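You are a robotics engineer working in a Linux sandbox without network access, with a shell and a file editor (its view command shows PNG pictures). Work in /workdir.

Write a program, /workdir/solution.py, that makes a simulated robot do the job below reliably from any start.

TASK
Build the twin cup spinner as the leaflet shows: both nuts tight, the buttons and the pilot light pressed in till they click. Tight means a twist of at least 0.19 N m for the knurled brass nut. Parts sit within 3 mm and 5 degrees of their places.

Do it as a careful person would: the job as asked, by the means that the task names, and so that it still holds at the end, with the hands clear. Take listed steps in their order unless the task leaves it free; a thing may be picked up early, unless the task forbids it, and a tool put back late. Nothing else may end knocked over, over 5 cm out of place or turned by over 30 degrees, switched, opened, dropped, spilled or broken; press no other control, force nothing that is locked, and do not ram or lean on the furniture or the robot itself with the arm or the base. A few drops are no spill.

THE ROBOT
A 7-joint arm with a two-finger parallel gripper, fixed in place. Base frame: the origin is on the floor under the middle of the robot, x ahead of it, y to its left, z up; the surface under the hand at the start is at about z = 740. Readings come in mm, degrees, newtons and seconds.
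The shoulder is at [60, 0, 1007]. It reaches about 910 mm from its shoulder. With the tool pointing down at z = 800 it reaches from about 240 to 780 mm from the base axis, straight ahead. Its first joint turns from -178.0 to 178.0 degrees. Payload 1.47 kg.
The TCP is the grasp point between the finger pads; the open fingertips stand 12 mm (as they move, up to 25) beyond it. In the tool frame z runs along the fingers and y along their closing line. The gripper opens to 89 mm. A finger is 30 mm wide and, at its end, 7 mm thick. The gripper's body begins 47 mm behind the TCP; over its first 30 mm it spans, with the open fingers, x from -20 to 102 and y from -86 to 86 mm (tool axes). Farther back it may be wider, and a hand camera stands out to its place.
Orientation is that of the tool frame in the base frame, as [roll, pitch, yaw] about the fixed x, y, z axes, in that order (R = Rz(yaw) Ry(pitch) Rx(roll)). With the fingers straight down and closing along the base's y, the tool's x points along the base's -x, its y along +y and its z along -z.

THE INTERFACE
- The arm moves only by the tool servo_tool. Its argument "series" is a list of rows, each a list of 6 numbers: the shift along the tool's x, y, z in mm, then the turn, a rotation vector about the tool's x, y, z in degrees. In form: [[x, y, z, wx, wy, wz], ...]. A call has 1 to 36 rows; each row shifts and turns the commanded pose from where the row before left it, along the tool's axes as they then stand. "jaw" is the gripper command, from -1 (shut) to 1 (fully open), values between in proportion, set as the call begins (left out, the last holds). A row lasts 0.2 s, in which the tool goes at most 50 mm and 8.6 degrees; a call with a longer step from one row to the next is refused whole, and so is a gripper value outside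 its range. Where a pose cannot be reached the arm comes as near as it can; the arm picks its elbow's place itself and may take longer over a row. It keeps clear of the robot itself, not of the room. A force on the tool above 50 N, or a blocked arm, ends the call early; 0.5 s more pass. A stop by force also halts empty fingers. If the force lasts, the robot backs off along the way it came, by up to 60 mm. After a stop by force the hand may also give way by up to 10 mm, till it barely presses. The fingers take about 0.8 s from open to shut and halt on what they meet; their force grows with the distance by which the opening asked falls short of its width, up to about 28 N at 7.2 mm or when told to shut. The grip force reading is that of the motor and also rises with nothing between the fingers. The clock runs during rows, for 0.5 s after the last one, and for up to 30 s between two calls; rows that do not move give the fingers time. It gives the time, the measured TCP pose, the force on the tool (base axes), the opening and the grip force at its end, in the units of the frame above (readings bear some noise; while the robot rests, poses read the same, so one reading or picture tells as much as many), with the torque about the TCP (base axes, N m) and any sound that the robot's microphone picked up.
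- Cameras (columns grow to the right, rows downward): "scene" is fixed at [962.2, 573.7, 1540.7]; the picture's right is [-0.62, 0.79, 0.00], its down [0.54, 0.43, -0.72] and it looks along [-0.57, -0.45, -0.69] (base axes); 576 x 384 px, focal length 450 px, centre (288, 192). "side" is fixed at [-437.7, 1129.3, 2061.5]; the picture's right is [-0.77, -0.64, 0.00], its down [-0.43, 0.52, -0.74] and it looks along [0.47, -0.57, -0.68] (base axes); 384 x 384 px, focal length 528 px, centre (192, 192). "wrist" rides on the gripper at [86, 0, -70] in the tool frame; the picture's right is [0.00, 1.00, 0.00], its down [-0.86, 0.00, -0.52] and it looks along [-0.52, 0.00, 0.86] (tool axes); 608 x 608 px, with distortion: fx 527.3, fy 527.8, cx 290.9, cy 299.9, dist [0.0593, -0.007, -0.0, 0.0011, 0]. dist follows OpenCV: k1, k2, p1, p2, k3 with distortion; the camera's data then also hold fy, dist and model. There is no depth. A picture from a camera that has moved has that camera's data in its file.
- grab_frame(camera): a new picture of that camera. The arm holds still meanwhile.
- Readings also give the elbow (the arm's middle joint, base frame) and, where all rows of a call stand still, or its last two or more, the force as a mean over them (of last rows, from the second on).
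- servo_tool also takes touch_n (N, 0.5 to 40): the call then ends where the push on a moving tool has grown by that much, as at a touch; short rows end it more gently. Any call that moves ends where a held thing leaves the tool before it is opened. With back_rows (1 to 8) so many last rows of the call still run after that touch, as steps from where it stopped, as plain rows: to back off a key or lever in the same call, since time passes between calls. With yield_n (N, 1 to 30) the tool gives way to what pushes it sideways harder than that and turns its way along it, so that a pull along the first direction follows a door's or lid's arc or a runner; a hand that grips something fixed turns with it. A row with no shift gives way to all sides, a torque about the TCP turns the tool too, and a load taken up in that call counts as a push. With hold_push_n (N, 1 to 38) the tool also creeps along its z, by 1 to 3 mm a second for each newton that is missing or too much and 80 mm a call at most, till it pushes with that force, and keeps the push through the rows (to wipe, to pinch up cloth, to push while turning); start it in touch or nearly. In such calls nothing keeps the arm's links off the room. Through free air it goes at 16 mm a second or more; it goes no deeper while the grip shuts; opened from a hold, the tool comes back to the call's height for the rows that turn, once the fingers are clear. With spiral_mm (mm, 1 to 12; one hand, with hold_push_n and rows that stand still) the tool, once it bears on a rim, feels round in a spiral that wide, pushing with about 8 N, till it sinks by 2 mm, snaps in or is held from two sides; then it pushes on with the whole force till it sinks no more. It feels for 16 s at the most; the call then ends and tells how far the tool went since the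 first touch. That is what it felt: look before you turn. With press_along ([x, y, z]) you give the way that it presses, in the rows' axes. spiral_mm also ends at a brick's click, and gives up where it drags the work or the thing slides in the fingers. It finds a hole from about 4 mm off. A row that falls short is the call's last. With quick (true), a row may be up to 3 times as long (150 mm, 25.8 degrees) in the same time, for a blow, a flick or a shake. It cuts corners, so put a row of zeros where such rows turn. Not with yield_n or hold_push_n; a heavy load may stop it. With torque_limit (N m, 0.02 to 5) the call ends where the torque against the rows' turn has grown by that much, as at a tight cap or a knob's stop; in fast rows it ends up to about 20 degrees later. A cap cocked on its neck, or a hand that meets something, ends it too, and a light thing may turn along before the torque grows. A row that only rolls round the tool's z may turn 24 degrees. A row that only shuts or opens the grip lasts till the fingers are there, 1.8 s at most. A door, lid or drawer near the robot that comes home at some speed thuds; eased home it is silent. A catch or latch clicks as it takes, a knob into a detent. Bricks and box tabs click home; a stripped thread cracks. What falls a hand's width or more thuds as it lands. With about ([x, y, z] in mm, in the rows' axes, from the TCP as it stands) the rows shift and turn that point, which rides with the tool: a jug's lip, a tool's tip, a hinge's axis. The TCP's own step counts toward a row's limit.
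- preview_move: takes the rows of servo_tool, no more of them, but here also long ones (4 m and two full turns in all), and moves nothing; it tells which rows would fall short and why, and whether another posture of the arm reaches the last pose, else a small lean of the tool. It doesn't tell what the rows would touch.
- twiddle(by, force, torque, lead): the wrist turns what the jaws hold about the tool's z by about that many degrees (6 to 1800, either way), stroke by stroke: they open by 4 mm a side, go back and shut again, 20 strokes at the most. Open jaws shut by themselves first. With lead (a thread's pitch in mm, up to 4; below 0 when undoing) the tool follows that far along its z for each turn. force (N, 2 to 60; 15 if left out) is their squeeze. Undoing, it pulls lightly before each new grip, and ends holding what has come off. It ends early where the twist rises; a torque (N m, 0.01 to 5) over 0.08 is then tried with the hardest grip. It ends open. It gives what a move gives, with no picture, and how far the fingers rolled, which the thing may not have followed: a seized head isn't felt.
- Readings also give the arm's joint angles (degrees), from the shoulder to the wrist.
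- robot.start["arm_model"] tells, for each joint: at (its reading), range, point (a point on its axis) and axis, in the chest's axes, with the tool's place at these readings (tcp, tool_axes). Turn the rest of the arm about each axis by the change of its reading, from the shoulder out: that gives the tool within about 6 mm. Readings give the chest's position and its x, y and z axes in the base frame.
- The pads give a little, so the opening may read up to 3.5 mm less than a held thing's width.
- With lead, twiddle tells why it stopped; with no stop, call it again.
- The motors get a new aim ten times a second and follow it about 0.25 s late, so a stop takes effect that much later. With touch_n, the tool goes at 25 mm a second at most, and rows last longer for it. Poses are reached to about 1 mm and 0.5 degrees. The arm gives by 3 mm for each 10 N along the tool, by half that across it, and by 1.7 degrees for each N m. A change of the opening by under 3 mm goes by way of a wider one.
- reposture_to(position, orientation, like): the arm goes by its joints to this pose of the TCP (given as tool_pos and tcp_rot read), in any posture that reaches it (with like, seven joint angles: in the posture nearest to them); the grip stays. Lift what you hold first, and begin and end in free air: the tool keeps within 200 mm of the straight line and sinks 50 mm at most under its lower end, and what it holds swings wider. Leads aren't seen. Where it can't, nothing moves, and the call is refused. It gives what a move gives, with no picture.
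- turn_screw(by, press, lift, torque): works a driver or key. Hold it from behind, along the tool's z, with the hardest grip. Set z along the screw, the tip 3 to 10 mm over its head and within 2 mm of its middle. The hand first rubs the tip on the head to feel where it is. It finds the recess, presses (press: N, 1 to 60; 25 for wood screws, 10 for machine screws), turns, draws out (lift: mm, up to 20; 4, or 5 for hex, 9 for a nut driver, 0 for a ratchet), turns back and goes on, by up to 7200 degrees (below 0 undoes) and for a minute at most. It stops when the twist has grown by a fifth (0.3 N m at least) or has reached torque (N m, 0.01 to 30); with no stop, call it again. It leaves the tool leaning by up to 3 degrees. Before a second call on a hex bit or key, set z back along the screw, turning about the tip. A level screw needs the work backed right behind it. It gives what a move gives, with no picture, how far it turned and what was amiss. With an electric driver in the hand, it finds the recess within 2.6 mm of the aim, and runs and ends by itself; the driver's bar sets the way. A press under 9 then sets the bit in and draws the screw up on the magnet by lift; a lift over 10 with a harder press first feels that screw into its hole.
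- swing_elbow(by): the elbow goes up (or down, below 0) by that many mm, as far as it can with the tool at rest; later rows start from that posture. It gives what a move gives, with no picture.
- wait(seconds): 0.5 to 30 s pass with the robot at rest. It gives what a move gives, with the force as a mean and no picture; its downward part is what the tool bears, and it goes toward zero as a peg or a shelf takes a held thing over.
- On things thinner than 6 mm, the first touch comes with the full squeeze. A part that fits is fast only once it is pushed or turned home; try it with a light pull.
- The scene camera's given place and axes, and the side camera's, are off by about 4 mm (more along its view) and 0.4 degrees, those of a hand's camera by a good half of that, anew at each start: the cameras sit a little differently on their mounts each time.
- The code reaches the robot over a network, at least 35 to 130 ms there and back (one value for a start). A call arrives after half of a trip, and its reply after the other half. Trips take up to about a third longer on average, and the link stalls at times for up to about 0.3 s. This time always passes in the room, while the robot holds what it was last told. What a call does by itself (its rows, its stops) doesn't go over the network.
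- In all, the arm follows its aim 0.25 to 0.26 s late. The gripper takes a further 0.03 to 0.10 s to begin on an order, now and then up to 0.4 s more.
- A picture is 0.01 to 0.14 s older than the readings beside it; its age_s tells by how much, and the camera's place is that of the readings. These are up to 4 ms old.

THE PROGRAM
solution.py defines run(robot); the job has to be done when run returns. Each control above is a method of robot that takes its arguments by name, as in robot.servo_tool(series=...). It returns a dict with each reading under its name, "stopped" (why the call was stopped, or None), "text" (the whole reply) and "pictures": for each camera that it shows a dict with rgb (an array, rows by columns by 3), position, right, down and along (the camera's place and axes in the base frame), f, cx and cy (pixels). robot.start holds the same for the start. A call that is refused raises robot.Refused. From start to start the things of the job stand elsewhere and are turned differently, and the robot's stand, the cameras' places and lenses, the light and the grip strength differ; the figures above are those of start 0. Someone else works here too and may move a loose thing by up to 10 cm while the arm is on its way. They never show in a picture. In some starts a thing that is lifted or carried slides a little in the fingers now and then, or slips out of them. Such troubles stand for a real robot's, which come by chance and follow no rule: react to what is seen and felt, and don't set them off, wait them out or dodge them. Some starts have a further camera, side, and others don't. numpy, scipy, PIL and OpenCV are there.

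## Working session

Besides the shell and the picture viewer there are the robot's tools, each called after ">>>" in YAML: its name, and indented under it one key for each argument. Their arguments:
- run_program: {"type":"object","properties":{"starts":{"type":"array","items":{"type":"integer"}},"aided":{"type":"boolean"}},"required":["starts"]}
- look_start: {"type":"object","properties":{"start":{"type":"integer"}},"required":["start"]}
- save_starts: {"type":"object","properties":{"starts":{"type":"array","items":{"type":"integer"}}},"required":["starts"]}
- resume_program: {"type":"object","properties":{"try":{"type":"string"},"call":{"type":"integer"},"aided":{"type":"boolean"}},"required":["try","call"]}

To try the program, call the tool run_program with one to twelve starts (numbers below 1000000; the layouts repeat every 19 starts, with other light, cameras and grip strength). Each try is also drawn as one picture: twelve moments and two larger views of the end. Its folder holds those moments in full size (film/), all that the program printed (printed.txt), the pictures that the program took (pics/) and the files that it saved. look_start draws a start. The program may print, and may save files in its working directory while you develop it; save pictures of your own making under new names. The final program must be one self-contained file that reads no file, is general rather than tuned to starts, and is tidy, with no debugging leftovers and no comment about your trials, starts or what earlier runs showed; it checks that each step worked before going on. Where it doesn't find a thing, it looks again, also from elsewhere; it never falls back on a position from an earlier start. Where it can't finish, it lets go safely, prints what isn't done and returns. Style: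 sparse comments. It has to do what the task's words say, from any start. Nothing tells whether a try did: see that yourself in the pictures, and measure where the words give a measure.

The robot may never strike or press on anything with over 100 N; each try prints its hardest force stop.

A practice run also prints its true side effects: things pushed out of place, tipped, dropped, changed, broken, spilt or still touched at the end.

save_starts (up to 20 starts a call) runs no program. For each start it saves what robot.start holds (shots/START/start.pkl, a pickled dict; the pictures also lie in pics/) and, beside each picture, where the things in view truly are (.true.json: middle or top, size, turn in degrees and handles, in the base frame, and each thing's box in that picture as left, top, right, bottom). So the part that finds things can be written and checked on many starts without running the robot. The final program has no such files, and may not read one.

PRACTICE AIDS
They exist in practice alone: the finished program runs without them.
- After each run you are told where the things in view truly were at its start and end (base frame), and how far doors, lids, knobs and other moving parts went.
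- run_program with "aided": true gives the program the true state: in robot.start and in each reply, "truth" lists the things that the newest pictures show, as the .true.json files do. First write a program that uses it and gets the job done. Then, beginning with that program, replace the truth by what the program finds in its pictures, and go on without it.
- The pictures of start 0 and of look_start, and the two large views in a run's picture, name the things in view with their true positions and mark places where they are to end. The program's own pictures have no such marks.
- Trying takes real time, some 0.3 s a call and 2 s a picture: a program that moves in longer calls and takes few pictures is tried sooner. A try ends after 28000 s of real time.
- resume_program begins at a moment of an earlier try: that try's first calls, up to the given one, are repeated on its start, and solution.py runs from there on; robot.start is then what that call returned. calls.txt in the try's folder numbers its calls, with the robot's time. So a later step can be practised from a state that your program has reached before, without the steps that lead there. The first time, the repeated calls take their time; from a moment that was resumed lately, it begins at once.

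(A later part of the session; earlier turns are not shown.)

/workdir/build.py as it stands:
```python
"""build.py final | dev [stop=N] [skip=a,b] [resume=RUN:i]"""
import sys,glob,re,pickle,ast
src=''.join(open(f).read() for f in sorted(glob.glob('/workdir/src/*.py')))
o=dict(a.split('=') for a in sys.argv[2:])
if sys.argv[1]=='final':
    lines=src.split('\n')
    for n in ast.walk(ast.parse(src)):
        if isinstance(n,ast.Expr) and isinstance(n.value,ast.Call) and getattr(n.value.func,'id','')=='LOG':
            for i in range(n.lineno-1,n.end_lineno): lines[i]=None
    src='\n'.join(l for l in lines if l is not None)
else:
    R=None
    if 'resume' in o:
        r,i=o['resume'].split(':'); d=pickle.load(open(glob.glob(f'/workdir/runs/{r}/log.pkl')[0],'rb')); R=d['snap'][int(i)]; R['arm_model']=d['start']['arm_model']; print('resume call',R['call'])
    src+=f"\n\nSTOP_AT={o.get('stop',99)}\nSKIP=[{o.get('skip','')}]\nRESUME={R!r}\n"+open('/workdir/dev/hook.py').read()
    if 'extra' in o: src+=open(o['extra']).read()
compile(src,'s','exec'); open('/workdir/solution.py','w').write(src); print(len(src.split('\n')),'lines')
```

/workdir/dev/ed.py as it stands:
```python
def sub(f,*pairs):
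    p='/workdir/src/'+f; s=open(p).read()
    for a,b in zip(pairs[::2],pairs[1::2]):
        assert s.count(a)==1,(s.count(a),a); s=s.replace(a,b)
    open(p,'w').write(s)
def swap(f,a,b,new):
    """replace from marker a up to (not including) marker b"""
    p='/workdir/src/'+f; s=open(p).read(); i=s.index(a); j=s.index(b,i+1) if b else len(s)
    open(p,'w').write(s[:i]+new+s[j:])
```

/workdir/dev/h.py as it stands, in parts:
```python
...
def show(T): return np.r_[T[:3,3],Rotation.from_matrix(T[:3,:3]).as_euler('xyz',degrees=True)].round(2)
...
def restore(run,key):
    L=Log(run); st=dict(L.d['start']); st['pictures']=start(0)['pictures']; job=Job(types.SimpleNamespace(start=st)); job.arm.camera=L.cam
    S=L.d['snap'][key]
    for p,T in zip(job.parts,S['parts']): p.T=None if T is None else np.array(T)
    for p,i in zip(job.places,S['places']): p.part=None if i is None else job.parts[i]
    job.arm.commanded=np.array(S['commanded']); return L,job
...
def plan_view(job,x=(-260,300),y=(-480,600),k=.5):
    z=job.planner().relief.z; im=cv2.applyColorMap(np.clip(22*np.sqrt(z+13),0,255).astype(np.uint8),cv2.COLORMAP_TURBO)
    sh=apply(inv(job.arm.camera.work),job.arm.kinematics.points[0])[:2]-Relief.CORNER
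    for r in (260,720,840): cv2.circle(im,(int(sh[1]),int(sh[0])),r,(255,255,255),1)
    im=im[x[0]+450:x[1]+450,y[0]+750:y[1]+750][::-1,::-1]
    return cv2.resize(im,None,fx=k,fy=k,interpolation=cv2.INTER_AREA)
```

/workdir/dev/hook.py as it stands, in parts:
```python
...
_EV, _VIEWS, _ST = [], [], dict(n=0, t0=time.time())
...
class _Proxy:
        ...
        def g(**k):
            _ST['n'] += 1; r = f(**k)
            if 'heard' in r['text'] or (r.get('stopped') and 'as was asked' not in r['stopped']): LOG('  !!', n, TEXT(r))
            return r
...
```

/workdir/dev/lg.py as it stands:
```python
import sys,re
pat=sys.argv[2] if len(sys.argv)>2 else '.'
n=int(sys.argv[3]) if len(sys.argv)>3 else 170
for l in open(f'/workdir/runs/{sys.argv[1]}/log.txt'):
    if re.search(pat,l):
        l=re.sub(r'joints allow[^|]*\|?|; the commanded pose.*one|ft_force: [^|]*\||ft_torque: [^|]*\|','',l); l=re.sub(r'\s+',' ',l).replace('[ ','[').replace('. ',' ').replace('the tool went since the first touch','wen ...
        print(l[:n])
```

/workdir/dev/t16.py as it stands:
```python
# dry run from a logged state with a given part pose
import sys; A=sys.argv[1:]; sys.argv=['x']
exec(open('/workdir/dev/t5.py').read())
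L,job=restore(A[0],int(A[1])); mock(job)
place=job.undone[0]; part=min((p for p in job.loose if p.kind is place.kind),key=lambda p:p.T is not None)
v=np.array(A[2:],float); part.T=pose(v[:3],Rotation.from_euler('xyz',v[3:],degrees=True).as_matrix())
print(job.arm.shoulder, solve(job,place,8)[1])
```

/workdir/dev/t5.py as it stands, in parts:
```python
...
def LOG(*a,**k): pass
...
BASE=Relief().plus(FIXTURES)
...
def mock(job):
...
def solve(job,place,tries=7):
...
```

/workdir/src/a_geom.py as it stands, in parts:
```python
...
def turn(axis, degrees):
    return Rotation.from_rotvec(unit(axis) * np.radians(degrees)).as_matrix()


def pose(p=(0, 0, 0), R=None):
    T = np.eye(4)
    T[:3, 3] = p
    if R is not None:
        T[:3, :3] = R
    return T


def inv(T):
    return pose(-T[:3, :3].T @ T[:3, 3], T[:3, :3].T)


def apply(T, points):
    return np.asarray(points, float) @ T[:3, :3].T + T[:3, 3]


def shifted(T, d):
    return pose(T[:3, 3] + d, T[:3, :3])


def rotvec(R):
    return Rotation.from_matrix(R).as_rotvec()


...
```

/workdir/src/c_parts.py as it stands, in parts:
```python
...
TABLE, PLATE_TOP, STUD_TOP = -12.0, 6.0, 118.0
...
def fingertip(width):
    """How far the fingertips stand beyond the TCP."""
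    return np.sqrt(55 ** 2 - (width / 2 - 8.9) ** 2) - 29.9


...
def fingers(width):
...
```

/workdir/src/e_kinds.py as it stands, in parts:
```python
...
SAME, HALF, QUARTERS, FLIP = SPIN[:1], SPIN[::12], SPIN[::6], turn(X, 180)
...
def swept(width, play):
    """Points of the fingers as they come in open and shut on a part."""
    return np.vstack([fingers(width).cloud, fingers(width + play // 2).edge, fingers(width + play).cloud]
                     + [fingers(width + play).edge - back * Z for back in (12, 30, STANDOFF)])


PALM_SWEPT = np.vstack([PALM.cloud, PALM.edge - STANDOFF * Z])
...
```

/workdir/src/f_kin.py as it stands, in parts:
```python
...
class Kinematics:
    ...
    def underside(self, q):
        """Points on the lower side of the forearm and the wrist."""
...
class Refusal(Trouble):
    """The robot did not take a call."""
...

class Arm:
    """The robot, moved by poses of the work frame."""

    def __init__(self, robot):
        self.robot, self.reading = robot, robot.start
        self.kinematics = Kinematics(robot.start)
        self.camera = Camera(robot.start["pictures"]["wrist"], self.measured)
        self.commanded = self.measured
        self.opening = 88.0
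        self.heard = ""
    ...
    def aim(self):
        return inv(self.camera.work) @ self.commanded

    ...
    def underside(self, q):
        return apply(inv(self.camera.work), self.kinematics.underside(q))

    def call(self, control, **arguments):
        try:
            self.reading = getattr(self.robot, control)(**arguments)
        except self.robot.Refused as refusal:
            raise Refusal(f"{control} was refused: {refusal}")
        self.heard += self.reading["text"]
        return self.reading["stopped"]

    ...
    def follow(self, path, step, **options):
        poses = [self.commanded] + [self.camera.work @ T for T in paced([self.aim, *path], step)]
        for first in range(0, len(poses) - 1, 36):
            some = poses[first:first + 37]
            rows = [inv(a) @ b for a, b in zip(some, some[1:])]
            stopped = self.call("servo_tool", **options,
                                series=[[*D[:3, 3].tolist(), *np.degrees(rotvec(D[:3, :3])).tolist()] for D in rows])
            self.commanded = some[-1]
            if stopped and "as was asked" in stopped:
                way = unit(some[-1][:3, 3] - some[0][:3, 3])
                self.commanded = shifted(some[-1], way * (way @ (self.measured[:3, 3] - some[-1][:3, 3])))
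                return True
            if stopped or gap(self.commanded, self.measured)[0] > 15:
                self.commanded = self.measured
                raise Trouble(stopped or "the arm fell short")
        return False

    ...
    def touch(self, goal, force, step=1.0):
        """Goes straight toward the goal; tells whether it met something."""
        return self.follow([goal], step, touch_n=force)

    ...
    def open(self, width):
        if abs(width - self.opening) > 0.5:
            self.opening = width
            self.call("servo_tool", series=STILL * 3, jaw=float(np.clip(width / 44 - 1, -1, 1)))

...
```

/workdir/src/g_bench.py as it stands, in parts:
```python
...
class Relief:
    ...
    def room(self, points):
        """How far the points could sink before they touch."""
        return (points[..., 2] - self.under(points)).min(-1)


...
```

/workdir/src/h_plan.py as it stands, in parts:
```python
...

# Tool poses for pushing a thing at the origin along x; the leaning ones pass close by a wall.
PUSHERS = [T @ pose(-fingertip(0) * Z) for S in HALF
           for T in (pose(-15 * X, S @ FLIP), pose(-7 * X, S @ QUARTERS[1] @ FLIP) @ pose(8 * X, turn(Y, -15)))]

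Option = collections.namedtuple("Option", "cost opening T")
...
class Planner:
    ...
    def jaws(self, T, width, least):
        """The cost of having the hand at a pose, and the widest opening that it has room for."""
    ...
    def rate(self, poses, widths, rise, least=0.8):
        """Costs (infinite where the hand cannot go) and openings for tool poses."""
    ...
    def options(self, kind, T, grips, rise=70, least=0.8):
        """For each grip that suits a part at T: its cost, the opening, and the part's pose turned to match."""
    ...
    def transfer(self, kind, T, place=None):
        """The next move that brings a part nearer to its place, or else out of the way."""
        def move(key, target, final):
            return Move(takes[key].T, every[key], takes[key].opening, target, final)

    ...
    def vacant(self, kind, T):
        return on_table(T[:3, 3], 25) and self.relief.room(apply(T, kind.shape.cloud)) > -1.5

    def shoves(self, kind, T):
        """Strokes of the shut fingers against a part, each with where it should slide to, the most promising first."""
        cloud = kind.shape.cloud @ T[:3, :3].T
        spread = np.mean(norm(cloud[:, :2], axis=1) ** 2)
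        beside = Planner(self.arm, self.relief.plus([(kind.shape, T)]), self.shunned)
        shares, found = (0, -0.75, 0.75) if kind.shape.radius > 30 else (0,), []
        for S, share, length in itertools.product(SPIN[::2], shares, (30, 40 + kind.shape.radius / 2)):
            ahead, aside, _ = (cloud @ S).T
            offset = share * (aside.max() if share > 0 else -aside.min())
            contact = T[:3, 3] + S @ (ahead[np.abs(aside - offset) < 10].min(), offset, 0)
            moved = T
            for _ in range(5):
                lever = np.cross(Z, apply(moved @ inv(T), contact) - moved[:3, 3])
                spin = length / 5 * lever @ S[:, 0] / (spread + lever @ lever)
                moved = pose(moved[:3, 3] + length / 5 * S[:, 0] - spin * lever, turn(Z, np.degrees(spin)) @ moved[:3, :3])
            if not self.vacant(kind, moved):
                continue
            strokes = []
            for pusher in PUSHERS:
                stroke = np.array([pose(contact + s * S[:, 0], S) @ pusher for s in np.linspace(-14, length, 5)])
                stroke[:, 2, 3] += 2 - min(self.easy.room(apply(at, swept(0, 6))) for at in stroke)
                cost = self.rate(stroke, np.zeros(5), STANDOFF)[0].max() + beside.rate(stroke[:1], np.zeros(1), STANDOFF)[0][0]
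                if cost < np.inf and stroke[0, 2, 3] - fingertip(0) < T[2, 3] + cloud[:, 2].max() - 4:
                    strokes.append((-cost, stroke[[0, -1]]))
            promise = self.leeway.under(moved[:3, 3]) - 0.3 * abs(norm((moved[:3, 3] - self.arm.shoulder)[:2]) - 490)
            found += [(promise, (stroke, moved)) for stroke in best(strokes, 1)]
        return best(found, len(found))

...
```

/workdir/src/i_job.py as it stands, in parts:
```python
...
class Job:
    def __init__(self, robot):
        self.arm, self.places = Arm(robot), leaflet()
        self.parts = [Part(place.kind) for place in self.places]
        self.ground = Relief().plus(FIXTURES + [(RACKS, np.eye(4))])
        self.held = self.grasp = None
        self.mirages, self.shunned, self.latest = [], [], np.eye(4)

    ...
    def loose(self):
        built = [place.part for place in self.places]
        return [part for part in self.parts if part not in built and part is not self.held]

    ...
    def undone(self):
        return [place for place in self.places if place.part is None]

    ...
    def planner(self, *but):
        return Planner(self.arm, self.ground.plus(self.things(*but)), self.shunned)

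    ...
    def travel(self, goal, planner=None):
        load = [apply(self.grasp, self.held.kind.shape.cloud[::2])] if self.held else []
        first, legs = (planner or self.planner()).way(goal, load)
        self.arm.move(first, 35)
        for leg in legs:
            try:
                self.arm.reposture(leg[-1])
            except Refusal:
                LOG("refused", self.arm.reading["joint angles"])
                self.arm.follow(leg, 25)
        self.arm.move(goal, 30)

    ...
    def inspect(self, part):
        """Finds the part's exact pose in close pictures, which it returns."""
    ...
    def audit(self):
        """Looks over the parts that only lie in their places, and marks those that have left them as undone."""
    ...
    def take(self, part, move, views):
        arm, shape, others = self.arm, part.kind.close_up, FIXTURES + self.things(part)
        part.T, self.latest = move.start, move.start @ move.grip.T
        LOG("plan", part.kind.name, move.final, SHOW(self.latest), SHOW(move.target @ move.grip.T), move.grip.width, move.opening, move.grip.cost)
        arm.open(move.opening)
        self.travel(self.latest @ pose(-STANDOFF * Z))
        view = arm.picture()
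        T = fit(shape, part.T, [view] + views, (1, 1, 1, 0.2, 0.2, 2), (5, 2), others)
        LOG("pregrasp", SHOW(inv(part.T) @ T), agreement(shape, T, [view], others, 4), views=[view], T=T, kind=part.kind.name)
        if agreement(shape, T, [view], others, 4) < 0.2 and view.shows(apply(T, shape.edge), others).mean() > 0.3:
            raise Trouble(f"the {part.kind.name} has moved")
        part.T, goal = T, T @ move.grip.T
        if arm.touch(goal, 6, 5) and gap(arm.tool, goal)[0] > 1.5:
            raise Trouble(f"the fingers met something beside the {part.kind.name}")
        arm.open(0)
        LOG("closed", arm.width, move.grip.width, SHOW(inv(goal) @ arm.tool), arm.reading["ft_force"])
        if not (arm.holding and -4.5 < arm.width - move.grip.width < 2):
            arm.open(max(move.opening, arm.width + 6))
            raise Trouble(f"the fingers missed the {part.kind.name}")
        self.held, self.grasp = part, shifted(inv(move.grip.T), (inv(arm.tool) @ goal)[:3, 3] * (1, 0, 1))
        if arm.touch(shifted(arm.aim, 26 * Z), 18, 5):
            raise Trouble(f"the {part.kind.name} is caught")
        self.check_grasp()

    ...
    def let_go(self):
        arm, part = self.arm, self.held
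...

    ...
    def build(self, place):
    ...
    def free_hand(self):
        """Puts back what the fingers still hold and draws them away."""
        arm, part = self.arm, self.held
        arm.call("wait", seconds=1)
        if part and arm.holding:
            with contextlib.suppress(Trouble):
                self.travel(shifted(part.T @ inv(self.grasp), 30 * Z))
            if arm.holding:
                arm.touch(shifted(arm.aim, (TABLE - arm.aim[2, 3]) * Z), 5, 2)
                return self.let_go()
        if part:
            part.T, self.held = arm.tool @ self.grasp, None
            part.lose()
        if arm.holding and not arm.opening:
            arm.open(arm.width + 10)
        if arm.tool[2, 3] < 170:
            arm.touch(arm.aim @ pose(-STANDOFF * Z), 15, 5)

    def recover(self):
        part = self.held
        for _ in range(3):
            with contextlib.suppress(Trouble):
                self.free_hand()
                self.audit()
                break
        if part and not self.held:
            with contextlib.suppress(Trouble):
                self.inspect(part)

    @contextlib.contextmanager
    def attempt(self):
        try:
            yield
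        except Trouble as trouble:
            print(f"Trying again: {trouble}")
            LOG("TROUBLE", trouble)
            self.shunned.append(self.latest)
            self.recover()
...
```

```bash
cd /workdir && cat dev/t5.py | head -70; cat > dev/t20.py <<'EOF'
import sys; A=sys.argv[1:]; sys.argv=['x']
exec(open('/workdir/dev/t5.py').read())
L,job=restore(A[0],int(A[1])); mock(job)
print(job.arm.shoulder)
for p in job.loose: print(p.kind.name, None if p.T is None else show(p.T))
cv2.imwrite('pics/plan.png',plan_view(job,k=.8))
EOF
export OMP_NUM_THREADS=1; python3 dev/t20.py 018_start34 106;  python3 dev/lg.py 015_start34 'inspect nut|plan nut' 170
```

```text
# dry run of the whole job with a kinematic robot and perfect sight
exec(open('/workdir/dev/h.py').read())
def LOG(*a,**k): pass
def SHOW(T): return []
def TEXT(T): return 0
BASE=Relief().plus(FIXTURES)
def snap(part):
    k,T=part.kind,part.T
    if k in(pan,post,hood,nut) and T[2,2]<-.5: T=T@pose(R=FLIP)
    up=max((k.rests@k.turns).reshape(-1,3),key=lambda up:T[2,:3]@up)
    if angle(T[:3,:3]@up,Z)<(10 if k.shape.radius<40 else 3):
        T=pose(T[:3,3],swing(T[:3,:3]@up,Z)@T[:3,:3]); r=BASE.room(apply(T,k.shape.cloud))
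        if abs(r)<4 or k is nut: T=shifted(T,-r*Z)
    part.T=T
def settle(part):
    k,T=part.kind,part.T; ups=(k.rests@k.turns).reshape(-1,3)
    if k is pan and T[2,2]**2>.1: ups=[Z,-Z]
    up=max(ups,key=lambda up:T[2,:3]@up)
    T=pose(T[:3,3],swing(T[:3,:3]@up,Z)@T[:3,:3]); part.T=shifted(T,-BASE.room(apply(T,k.shape.cloud))*Z)
fit=lambda shape,T,*a,**k:T
agreement=lambda *a,**k:1.
in_fingers=lambda kind,g,v:(g,1.)
Search.__init__=lambda s,*a:None
Search.settle=lambda s,T:(T,1.,99)
def mock(job):
    job.notes=[]; arm=job.arm; K=arm.kinematics; arm.reading=dict(arm.reading,stopped=None)
    def put(T,q):
        arm.commanded=T; arm.reading.update({'tool_pos':T[:3,3],'tcp_rot':Rotation.from_matrix(T[:3,:3]).as_euler('xyz',degrees=True),'joint angles':np.degrees(q)})
    T=arm.camera.work@pose((-60,0,300),FLIP); put(T,K.solve([T])[0][0])
    def follow(path,step,**o):
        for T in paced([arm.aim,*path],40):
            T=arm.camera.work@T; q,r=K.solve([T],seed=arm.joints,spare=0)
            if gap(K.forward(q)[0][0],T)[0]>3: job.notes.append('SHORT%s'%np.degrees(q[0]).round()); job.odd=True; raise Trouble('short')
            put(T,q[0])
        return False
    def reposture(g): put(arm.camera.work@g,arm.solve([g])[0][0])
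    def open_(w): arm.opening=w; arm.reading['width']=w or job.w
    def feel(c,**k):
        if 'about' in k: job.notes.append('WIND'); job.odd=True
        return 'torque asked for'
    arm.follow,arm.reposture,arm.open,arm.feel,arm.call=follow,reposture,open_,feel,lambda *a,**k:None
    def twist(d,l): job.notes.append('WIND'); job.odd=True; follow([pose(arm.aim[:3,3],turn(Z,-a)@arm.aim[:3,:3]) for a in np.linspace(0,d,9)[1:]],9); return True
    arm.twist=twist
    arm.picture=lambda:types.SimpleNamespace(eye=(arm.tool@arm.camera.mount)[:3,3],tool=arm.tool)
    def take(part,m,views):
        job.cur=part; job.w=m.grip.width; job.notes.append('%s(%s w%d+%d c%d lean %d>%d up %d)'%(part.kind.name.split()[-1],'F' if m.final else '%d,%d'%tuple(m.target[:2,3]),m.grip.width,m.opening-m.grip.width,m.grip.cost,angle((m.start@m.grip.T)[:3,2],-Z)+.5,angle((m.target@m.grip.T)[:3,2],-Z)+.5,angle(m.target[:3,2],Z)+.5))
        job.odd|= m.grip.cost>100 or len(job.notes)>2; Job.take(job,part,m,views)
    def set_down(T): Job.set_down(job,T); settle(job.cur)
    def push(part,stroke): job.notes.append('SHOVE'); job.odd=True; job.w=0; Job.push(job,part,stroke)
    def press(part,place): job.w=0; arm.heard="snap"; Job.press(job,part,place)
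    job.take,job.set_down,job.push,job.press=take,set_down,push,press
    job.lower=lambda tool:arm.move(shifted(tool,PROUD.get(job.held.kind,0)*(tool[2,3]>100)*Z)) or 0
def solve(job,place,tries=7):
    job.notes.clear(); job.odd=False; t=time.time()
    part=min((p for p in job.loose if p.kind is place.kind),key=lambda p:gap(p.T,place.T)[0]); T=part.T
    for n in range(tries):
        try: job.build(place)
        except Trouble as e:
            job.notes.append('<%s>'%e); job.odd=True; job.shunned.append(job.latest); job.held=None
            if 'no way to take' in str(e): break
        if place.part: break
    ok=bool(place.part)
    if not ok: part.T=place.T; place.part=part
    return ok,'%s %s %s tilt %d: %s %ds'%('  ' if ok else '**',part.kind.name,T[:3,3].round().astype(int),angle(T[:3,2],Z),' '.join(job.notes),time.time()-t)
def prepared(s,i=0):
    job=scene(s,i)[0]; mock(job); ref=scene(0)[0]
    for p,r in list(zip(job.parts,ref.parts))[i:]:
        if p.T is None or p.kind in (roller,post): p.T=r.T
        snap(p)
    return job
[-547.73    7.31  255.22]
nut [ 93.34 431.43  -2.88   1.28 -27.68 -89.32]
pilot light [-187.14  169.03   10.2    -0.6     1.77    2.98]
button [ 96.   358.22  10.6   -0.41  -0.62  -4.04]
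button [-188.2    53.77   11.08   -3.04    3.81   -5.4 ]
roller post [-159.89   20.07   23.02   -0.09   -0.05   90.1 ]
roller post [-159.99  -49.94   22.9     0.17   -0.02   89.93]
roller [ -54.94 -255.04   14.13   84.36  -84.93 -174.32]
roller [ -55.   -194.95   13.86 -174.63  -89.1   -95.31]
roller [ -54.73 -315.     13.95   71.62  -89.26   18.3 ]
roller [ -54.81 -374.97   14.17   85.02  -84.11    4.61]
drip pan [-151.88 -404.18    7.31   -0.37    0.47   91.45]
drip pan [-174.21 -223.1     8.34  177.73   -0.16  -61.24]
foam arm [  15.15 -285.36   29.62   75.26  -88.99   14.81]
foam arm [  95.47 -285.51   29.4   -86.2   -88.54  176.27]
[527|1087s] inspect nut [11.8 362.9 7 -0 0 46.3] 0.80 99.00 [139, 140] 
[527|1090s] plan nut True [11.8 362.9 28.5 180 0 31.3] [84 124 132.5 180 0 15 ] 25.20 43.20 0.00 
[575|1135s] inspect nut [11.7 362.9 6.7 -0 -0 -16.7] 0.79 15.66 [151, 152] 
[575|1137s] plan nut True [11.7 362.9 28.2 180 -0 28.3] [84 124 132.5 180 0 -15 ] 25.20 43.20 0.00 
[639|1344s] inspect nut [93.4 431.1 -2.6 1.9 -28.9 -88.1] 0.75 12.24 [160, 161] 
[639|1345s] plan nut False [90.7 436.4 20.4 170.8 -17.1 82.3] [-21.7 270 29.9 180 -45 -0 ] 25.20 35.20 10.00 
[668|1375s] inspect nut [-15.3 270 6.7 0 0 -166.2] 0.80 14.87 [165, 166] 
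[668|1377s] plan nut True [-15.3 270 28.2 180 -0 28.8] [-84 124 132.5 180 0 15 ] 25.20 43.20 0.00 
```

```bash
cd /workdir && cat > dev/t21.py <<'EOF'
import sys; A=sys.argv[1:]; sys.argv=['x']
exec(open('/workdir/dev/t5.py').read())
L,job=restore('018_start34',106); mock(job)
part=job.loose[0]; pl=job.planner(part); kind=part.kind; place=job.undone[0]
every=dict(enumerate(kind.grips))
for dz in (0,.3,.6,1):
    T=shifted(part.T,dz*Z)
    takes=pl.options(kind,T,every)
    print(dz,BASE.room(apply(T,kind.shape.cloud)),[(k,round(o.cost),o.opening,every[k].cost,every[k].width,show(o.T@every[k].T)[3:].round().tolist()) for k,o in takes.items()], pl.transfer(kind,T,place) is not None)
print(len(pl.shoves(kind,part.T)))
turned=np.array([part.T@pose(R=S) for S in kind.turns]); poses=np.array([turned@g.T for g in kind.grips]).reshape(-1,4,4)
lean=np.degrees(np.arccos(np.clip(-poses[:,2,2],-1,1))); ok=lean<62
q,r=job.arm.solve(poses[ok]); print(ok.sum(),r.sum(), np.sort(lean[ok][r])[[0,10,100,-1]])
EOF
export OMP_NUM_THREADS=1; python3 dev/t21.py
```

```text
0 -0.9738036968532471 [] False
0.3 -0.6738036968532473 [] False
0.6 -0.373803696853247 [] False
1 0.02619630314675292 [] False
0
4560 934 [ 8.69 15.65 20.   58.16]
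```

```bash
cd /workdir && for r in 018_start29 018_start34 015_start28 015_start30 015_start19 015_start33; do python3 dev/lg.py $r 'inspect|no way' 150 | grep -B1 'TROUBLE there is no way' | grep inspect | sed "s/^/$r /"; done; export OMP_NUM_THREADS=1; python3 dev/t20.py 018_start29 1 | head -1; cat dev/t11.py; tail -12 dev/t5.py
```

```text
[-597.61    7.24  255.13]
# dry runs from random dropped poses
import sys; A=sys.argv[1:]; sys.argv=['x']
exec(open('/workdir/dev/t5.py').read())
from scipy.spatial import ConvexHull
@functools.lru_cache(None)
def com(k):
    c=k.shape.cloud; p=np.random.default_rng(0).uniform(c.min(0),c.max(0),(40000,3)); return p[k.shape.distance(p)<0].mean(0)
def stable(k,rng):
    c=k.shape.cloud; c=c[ConvexHull(c).vertices]-com(k); up=unit(rng.normal(size=3)); h=lambda u:-(c@u.T).min(0)
    for it in range(150):
        u=unit(up+rng.normal(size=(30,3))*.08*.97**it); u=np.vstack([u,up]); up=u[h(u).argmin()]
    return turn(Z,rng.uniform(0,360))@swing(up,Z)
w=Planner.way
def way(self,goal,load):
    try: return w(self,goal,load)
    except Trouble:
        arm=self.arm; job.notes.append(f'{np.degrees(arm.joints).round().astype(int)}>{np.degrees(arm.solve([goal],spare=1)[0][0]).round().astype(int)}'.replace('  ',' ')); raise
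Planner.way=way
for seed in (range(int(A[0]),int(A[1])) if len(A)==2 else map(int,A[1:])):
    rng=np.random.default_rng(seed); s=int(rng.integers(19)); i=int(rng.choice([1,3,4,6,7,9,11,15,17,19]))
    job=prepared(s,i); part,place=job.parts[i],job.places[i]; k=part.kind; rel=job.planner(part).relief; T0=part.T
    for n in range(300):
        T=pose(T0[:3,3]+rng.uniform(0,1)*(place.T-T0)[:3,3]+rng.normal(size=3)*35,stable(k,rng) if n%20==0 else T[:3,:3]); c=apply(T,k.shape.cloud); r=rel.room(c)
        T=shifted(T,-r*Z); c[:,2]-=r; low=c[c[:,2]<c[:,2].min()+1]
        if on_table(T[:3,3],8) and np.mean(low[:,2]-rel.under(low)<7)>.7 and c[:,2].min()<22: break
    part.T=T; ok,txt=solve(job,place,8); print(seed,'L%d'%s,txt,flush=True)
    for p,r in list(zip(job.parts,ref.parts))[i:]:
        if p.T is None or p.kind in (roller,post): p.T=r.T
        snap(p)
    return job
if 't5' in sys.argv[0]:
  for s in map(int,sys.argv[1:]):
    job=prepared(s); print(s)
    for p in job.parts:
        if p.precarious: job.notes.clear(); job.odd=0; job.clear_away(p); print('  early',job.notes)
    for place in job.places:
        ok,txt=solve(job,place)
        if job.odd or not ok: print(txt,flush=True)
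```

```bash
cd /workdir && for r in 018_start29 018_start34 015_start28 015_start30 015_start19 015_start33; do python3 dev/lg.py $r 'inspect|TROUBLE there is no way' 150 | grep -B1 'TROUBLE there is no way' | grep inspect | sed "s/^/$r /"; done; python3 dev/lg.py 018_start29 'DROP motor' 200; python3 dev/lg.py 018_start34 'DROP motor|plan motor' 200
```

```text
018_start29 [235|637s] inspect motor [198.3 395.4 10.8 -90 0 60.9] 0.65 30.11 [55, 56] 
018_start29 [258|692s] inspect motor [198.2 395.4 11.1 -90 0 60.9] 0.59 25.76 [61, 62] 
018_start34 [163|516s] inspect motor [329.8 416.1 10.8 90 0 16.2] 0.62 36.32 [43, 44] 
018_start34 [188|578s] inspect motor [329.8 416.2 10.7 90 0 16.2] 0.62 35.90 [49, 50] 
018_start34 [769|1486s] inspect spacer tube [-22.6 174.7 7.6 0 -90 9.6] 0.67 99.00 [221, 222] 
018_start34 [792|1529s] inspect spacer tube [-22.6 174.8 6.5 0 -90 9.7] 0.85 99.00 [227, 228] 
018_start34 [1202|2409s] inspect nut [93.3 431.4 -2.9 1.3 -27.7 -89.3] 0.71 15.99 [305, 306] 
018_start34 [1224|2441s] inspect nut [93.3 431.5 -3.2 3.4 -27 -92.6] 0.72 13.74 [311, 312] 
015_start33 [352|735s] inspect spacer tube [-79.7 319.9 46.9 -0 0 1 ] 0.83 99.00 [85, 86] 
015_start33 [378|804s] inspect spacer tube [-79.9 320 47 -0 0 0.7] 0.79 99.00 [93, 94] 
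015_start33 [399|836s] inspect spacer tube [-79.7 319.6 46.8 -0 0 -2.9] 0.60 99.00 [99, 100] 
015_start33 [420|951s] inspect spacer tube [-79.9 319.8 47.1 -0 0 -2.8] 0.62 99.00 [105, 106] 
015_start33 [648|1300s] inspect nut [-134.9 318.2 6.9 -0 0 27.9] 0.87 99.00 [163, 164] 
015_start33 [679|1344s] inspect nut [-134.9 318.2 6.7 -0 0 28.7] 0.87 99.00 [171, 172] 
015_start33 [703|1377s] inspect nut [-135 318.3 7.1 -0 0 2.2] 0.76 99.00 [177, 178] 
015_start33 [727|1425s] inspect nut [-135 318.1 6.9 0 0 0.6] 0.77 99.00 [183, 184] 
[127|449s] DROP motor [188.2 298.8 71.2 -0.3 -0.1 -30.2] 
[78|370s] plan motor True [171.7 338.8 42.7 -180 -30 72.2] [42 102.7 91.5 180 -30 90 ] 46 64.00 16.00 
[88|388s] DROP motor [172.5 342 93.1 -0.2 -0.3 -107.7] 
[134|465s] plan motor True [-34.1 469.5 57.3 -180 0 3.4] [24 118 105.1 180 0 0 ] 20 38.00 70 
```

```bash
cd /workdir && python3 - <<'EOF'
exec(open('dev/ed.py').read())
sub('h_plan.py',
'''# Tool poses for pushing a thing at the origin along x; the leaning ones pass close by a wall.
PUSHERS = [T @ pose(-fingertip(0) * Z) for S in HALF
           for T in (pose(-15 * X, S @ FLIP), pose(-7 * X, S @ QUARTERS[1] @ FLIP) @ pose(8 * X, turn(Y, -15)))]
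''',
'''# Fingertip poses for pushing a thing at the origin along x: upright, leaning past a wall, and raking from afar.
PUSHERS = ([pose(-15 * X, S @ FLIP) for S in HALF]
           + [pose(-7 * X, S @ QUARTERS[1] @ FLIP) @ pose(8 * X, turn(Y, -15)) for S in HALF]
           + [pose(-back * X, turn(Y, lean + 180)) @ pose(15 * X) for lean, back in ((25, 8), (40, 16), (40, 38))])
''',
'''                stroke = np.array([pose(contact + s * S[:, 0], S) @ pusher for s in np.linspace(-14, length, 5)])
''','''                stroke = np.array([pose(contact + s * S[:, 0], S) @ pusher @ pose(-fingertip(0) * Z)
                                   for s in np.linspace(-14, length, 5)])
''',
'''if cost < np.inf and stroke[0, 2, 3] - fingertip(0) < T[2, 3] + cloud[:, 2].max() - 4:''',
'''if cost < np.inf and apply(stroke[0], fingers(0).edge)[:, 2].min() < T[2, 3] + cloud[:, 2].max() - 6:''')
sub('f_kin.py',
'''    def call(self, control, **arguments):
        try:
            self.reading = getattr(self.robot, control)(**arguments)
        except self.robot.Refused as refusal:
            raise Refusal(f"{control} was refused: {refusal}")
        self.heard += self.reading["text"]
''','''    def ask(self, control, **arguments):
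        try:
            return getattr(self.robot, control)(**arguments)
        except self.robot.Refused as refusal:
            raise Refusal(f"{control} was refused: {refusal}")

    def can_follow(self, path):
        return "fall short" not in self.ask("preview_move", series=as_rows([self.aim, *path]))["text"]

    def call(self, control, **arguments):
        self.reading = self.ask(control, **arguments)
        self.heard += self.reading["text"]
''',
'''            rows = [inv(a) @ b for a, b in zip(some, some[1:])]
            stopped = self.call("servo_tool", **options,
                                series=[[*D[:3, 3].tolist(), *np.degrees(rotvec(D[:3, :3])).tolist()] for D in rows])
''','''            stopped = self.call("servo_tool", series=as_rows(some), **options)
''',
'''class Arm:
''','''def as_rows(poses):
    steps = [inv(a) @ b for a, b in zip(poses, poses[1:])]
    return [[*D[:3, 3].tolist(), *np.degrees(rotvec(D[:3, :3])).tolist()] for D in steps]


class Arm:
''')
sub('i_job.py',
'''                LOG("refused", self.arm.reading["joint angles"])
''','''                LOG("refused", self.arm.reading["joint angles"], np.degrees(self.arm.solve(leg[-1:])[0][0]).round(),
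                    self.arm.robot.r.preview_move(series=as_rows([self.arm.aim, *leg]))["text"], _ST.update(n=_ST["n"] + 1))
                if not self.arm.can_follow(leg):
                    raise
''')
EOF
export OMP_NUM_THREADS=1; python3 dev/t21.py | tail -2;  python3 dev/t16.py 018_start34 106 93.34 431.43 -2.88 1.28 -27.68 -89.32
```

```text
0
4560 934 [ 8.69 15.65 20.   58.16]
[-547.73    7.31  255.22] ** nut [ 93 431  -3] tilt 27: <there is no way to take the nut> 6s
```

```bash
cd /workdir && cat >> dev/t21.py <<'EOF'
T=part.T; cloud=kind.shape.cloud@T[:3,:3].T
for a in (120,150,180):
    S=turn(Z,a); ahead,aside,_=(cloud@S).T; contact=T[:3,3]+S@(ahead[np.abs(aside)<10].min(),0,0)
    print(a,pl.vacant(kind,shifted(T,30*S[:,0])))
    for pusher in PUSHERS:
        stroke=np.array([pose(contact+s*S[:,0],S)@pusher@pose(-fingertip(0)*Z) for s in np.linspace(-14,30,5)])
        stroke[:,2,3]+=2-min(pl.easy.room(apply(at,swept(0,6))) for at in stroke)
        print('  ',pl.rate(stroke,np.zeros(5),50)[0],apply(stroke[0],fingers(0).edge)[:,2].min(),T[2,3]+cloud[:,2].max())
EOF
export OMP_NUM_THREADS=1; python3 dev/t21.py | tail -24
```

```text
120 True
   [inf inf inf inf inf] 2.4074973558492303 9.098931260079457
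   [inf inf inf inf inf] 2.4074973558492303 9.098931260079457
   [inf inf inf inf inf] 2.39361222015928 9.098931260079457
   [inf inf inf inf inf] 2.39361222015928 9.098931260079457
   [inf inf inf inf inf] 2.3693180268030005 9.098931260079457
   [inf inf inf inf inf] 2.3121610850339813 9.098931260079457
   [inf inf inf inf inf] 2.3121610850339813 9.098931260079457
150 True
   [inf inf inf inf inf] 2.4074973558492303 9.098931260079457
   [inf inf inf inf inf] 2.4074973558492303 9.098931260079457
   [  inf   inf 13.56 13.36 13.38] 2.39361222015928 9.098931260079457
   [inf inf inf inf inf] 0.9377550914575963 9.098931260079457
   [inf inf inf inf inf] 2.3693180268030005 9.098931260079457
   [inf inf inf inf inf] 2.3121610850339813 9.098931260079457
   [inf inf inf inf inf] 2.3121610850339813 9.098931260079457
180 True
   [inf inf inf inf inf] 2.4074973558492303 9.098931260079457
   [inf inf inf inf inf] 2.4074973558492303 9.098931260079457
   [inf inf inf inf inf] 2.39361222015928 9.098931260079457
   [inf inf inf inf inf] -5.370959132916344 9.098931260079457
   [inf inf inf inf inf] 2.3693180268030005 9.098931260079457
   [inf inf inf inf inf] 2.3121610850339813 9.098931260079457
   [inf inf inf inf inf] 2.3121610850339813 9.098931260079457
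```

```bash
cd /workdir && cat >> dev/t21.py <<'EOF'
for pusher in PUSHERS[4:]:
    stroke=np.array([pose(contact+s*S[:,0],S)@pusher@pose(-fingertip(0)*Z) for s in np.linspace(-14,30,5)])
    stroke[:,2,3]+=2-min(pl.easy.room(apply(at,swept(0,6))) for at in stroke)
    q,r=job.arm.solve(stroke); print(show(stroke[0]),np.degrees(q[0]).round(),r,pl.wide.room(job.arm.underside(q)),pl.jaws(stroke[0],0,.8),pl.near.room(apply(stroke[0],PALM_SWEPT)))
EOF
export OMP_NUM_THREADS=1; python3 dev/t21.py | tail -3; python3 dev/t20.py 018_start34 106 >/dev/null
```

```text
[131.15 431.43  30.8  180.   -25.    -0.  ] [ 81.  74.  -2.  38. -17.  49.  44.] [ True  True  True  True  True] [-14.66  -6.85  -1.16   3.52   7.6 ] (0, 18) 43.71414871993275
[131.67 431.43  30.63 180.   -40.    -0.  ] [ 83.  64.  -5.  61. -41.  28.  69.] [ True  True  True  True  True] [-22.47 -18.98 -36.87 -34.88 -32.85] (0, 18) 32.15838945339033
[153.67 431.43  30.63 180.   -40.    -0.  ] [ 82.  70.  -5.  51. -37.  31.  63.] [ True  True  True  True  True] [-33.23 -27.14 -22.47 -18.98 -36.87] (0, 18) 32.08151185939619
```

View /workdir/pics/plan.png

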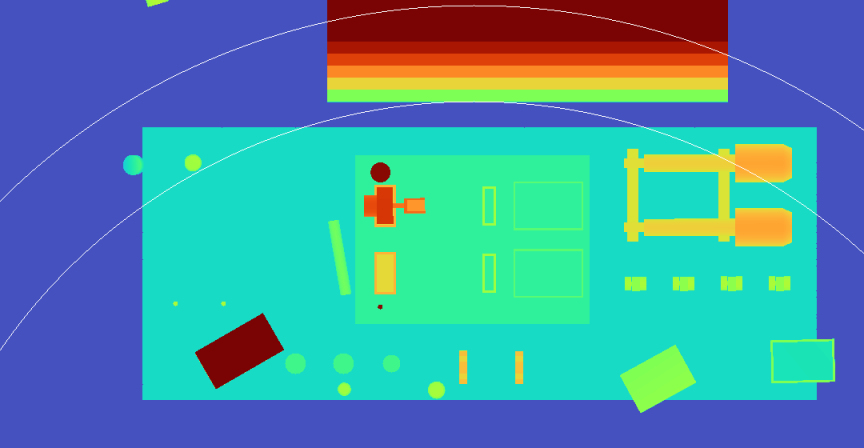

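```bash
cd /workdir && python3 - <<'EOF'
exec(open('dev/ed.py').read())
sub('i_job.py',
'        self.held = self.grasp = None\n','        self.held = self.grasp = self.handled = None\n',
'''        self.held, self.grasp = part, shifted(inv(move.grip.T), (inv(arm.tool) @ goal)[:3, 3] * (1, 0, 1))
''','''        self.held = self.handled = part
        self.grasp = shifted(inv(move.grip.T), (inv(arm.tool) @ goal)[:3, 3] * (1, 0, 1))
''',
'''            if arm.holding:
                arm.touch(shifted(arm.aim, (TABLE - arm.aim[2, 3]) * Z), 5, 2)
                return self.let_go()
''','''        if part and arm.holding:
            with contextlib.suppress(Trouble):
                arm.touch(shifted(arm.aim, (TABLE - arm.aim[2, 3]) * Z), 5, 2)
            return self.let_go()
''')
swap('i_job.py','    def recover(self):','    @contextlib.contextmanager','''    def recover(self):
        """Frees the hand, finds the part that it had and looks over the build."""
        part, self.handled = self.handled, None
        with contextlib.suppress(Trouble):
            self.free_hand()
        if part in self.loose:
            with contextlib.suppress(Trouble):
                self.inspect(part)
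        with contextlib.suppress(Trouble):
            self.audit()

''')
EOF
export OMP_NUM_THREADS=1 OPENBLAS_NUM_THREADS=1; timeout 500 python3 dev/t5.py 15 3 && python3 build.py dev
```

```text
15
3
   nut [152 314   0] tilt 89: nut(-5,290 w25+10 c15 lean 21>15 up 90) nut(-5,290 w25+18 c15 lean 15>60 up 15) nut(F w25+18 c0 lean 0>0 up 0) 7s
2023 lines
```

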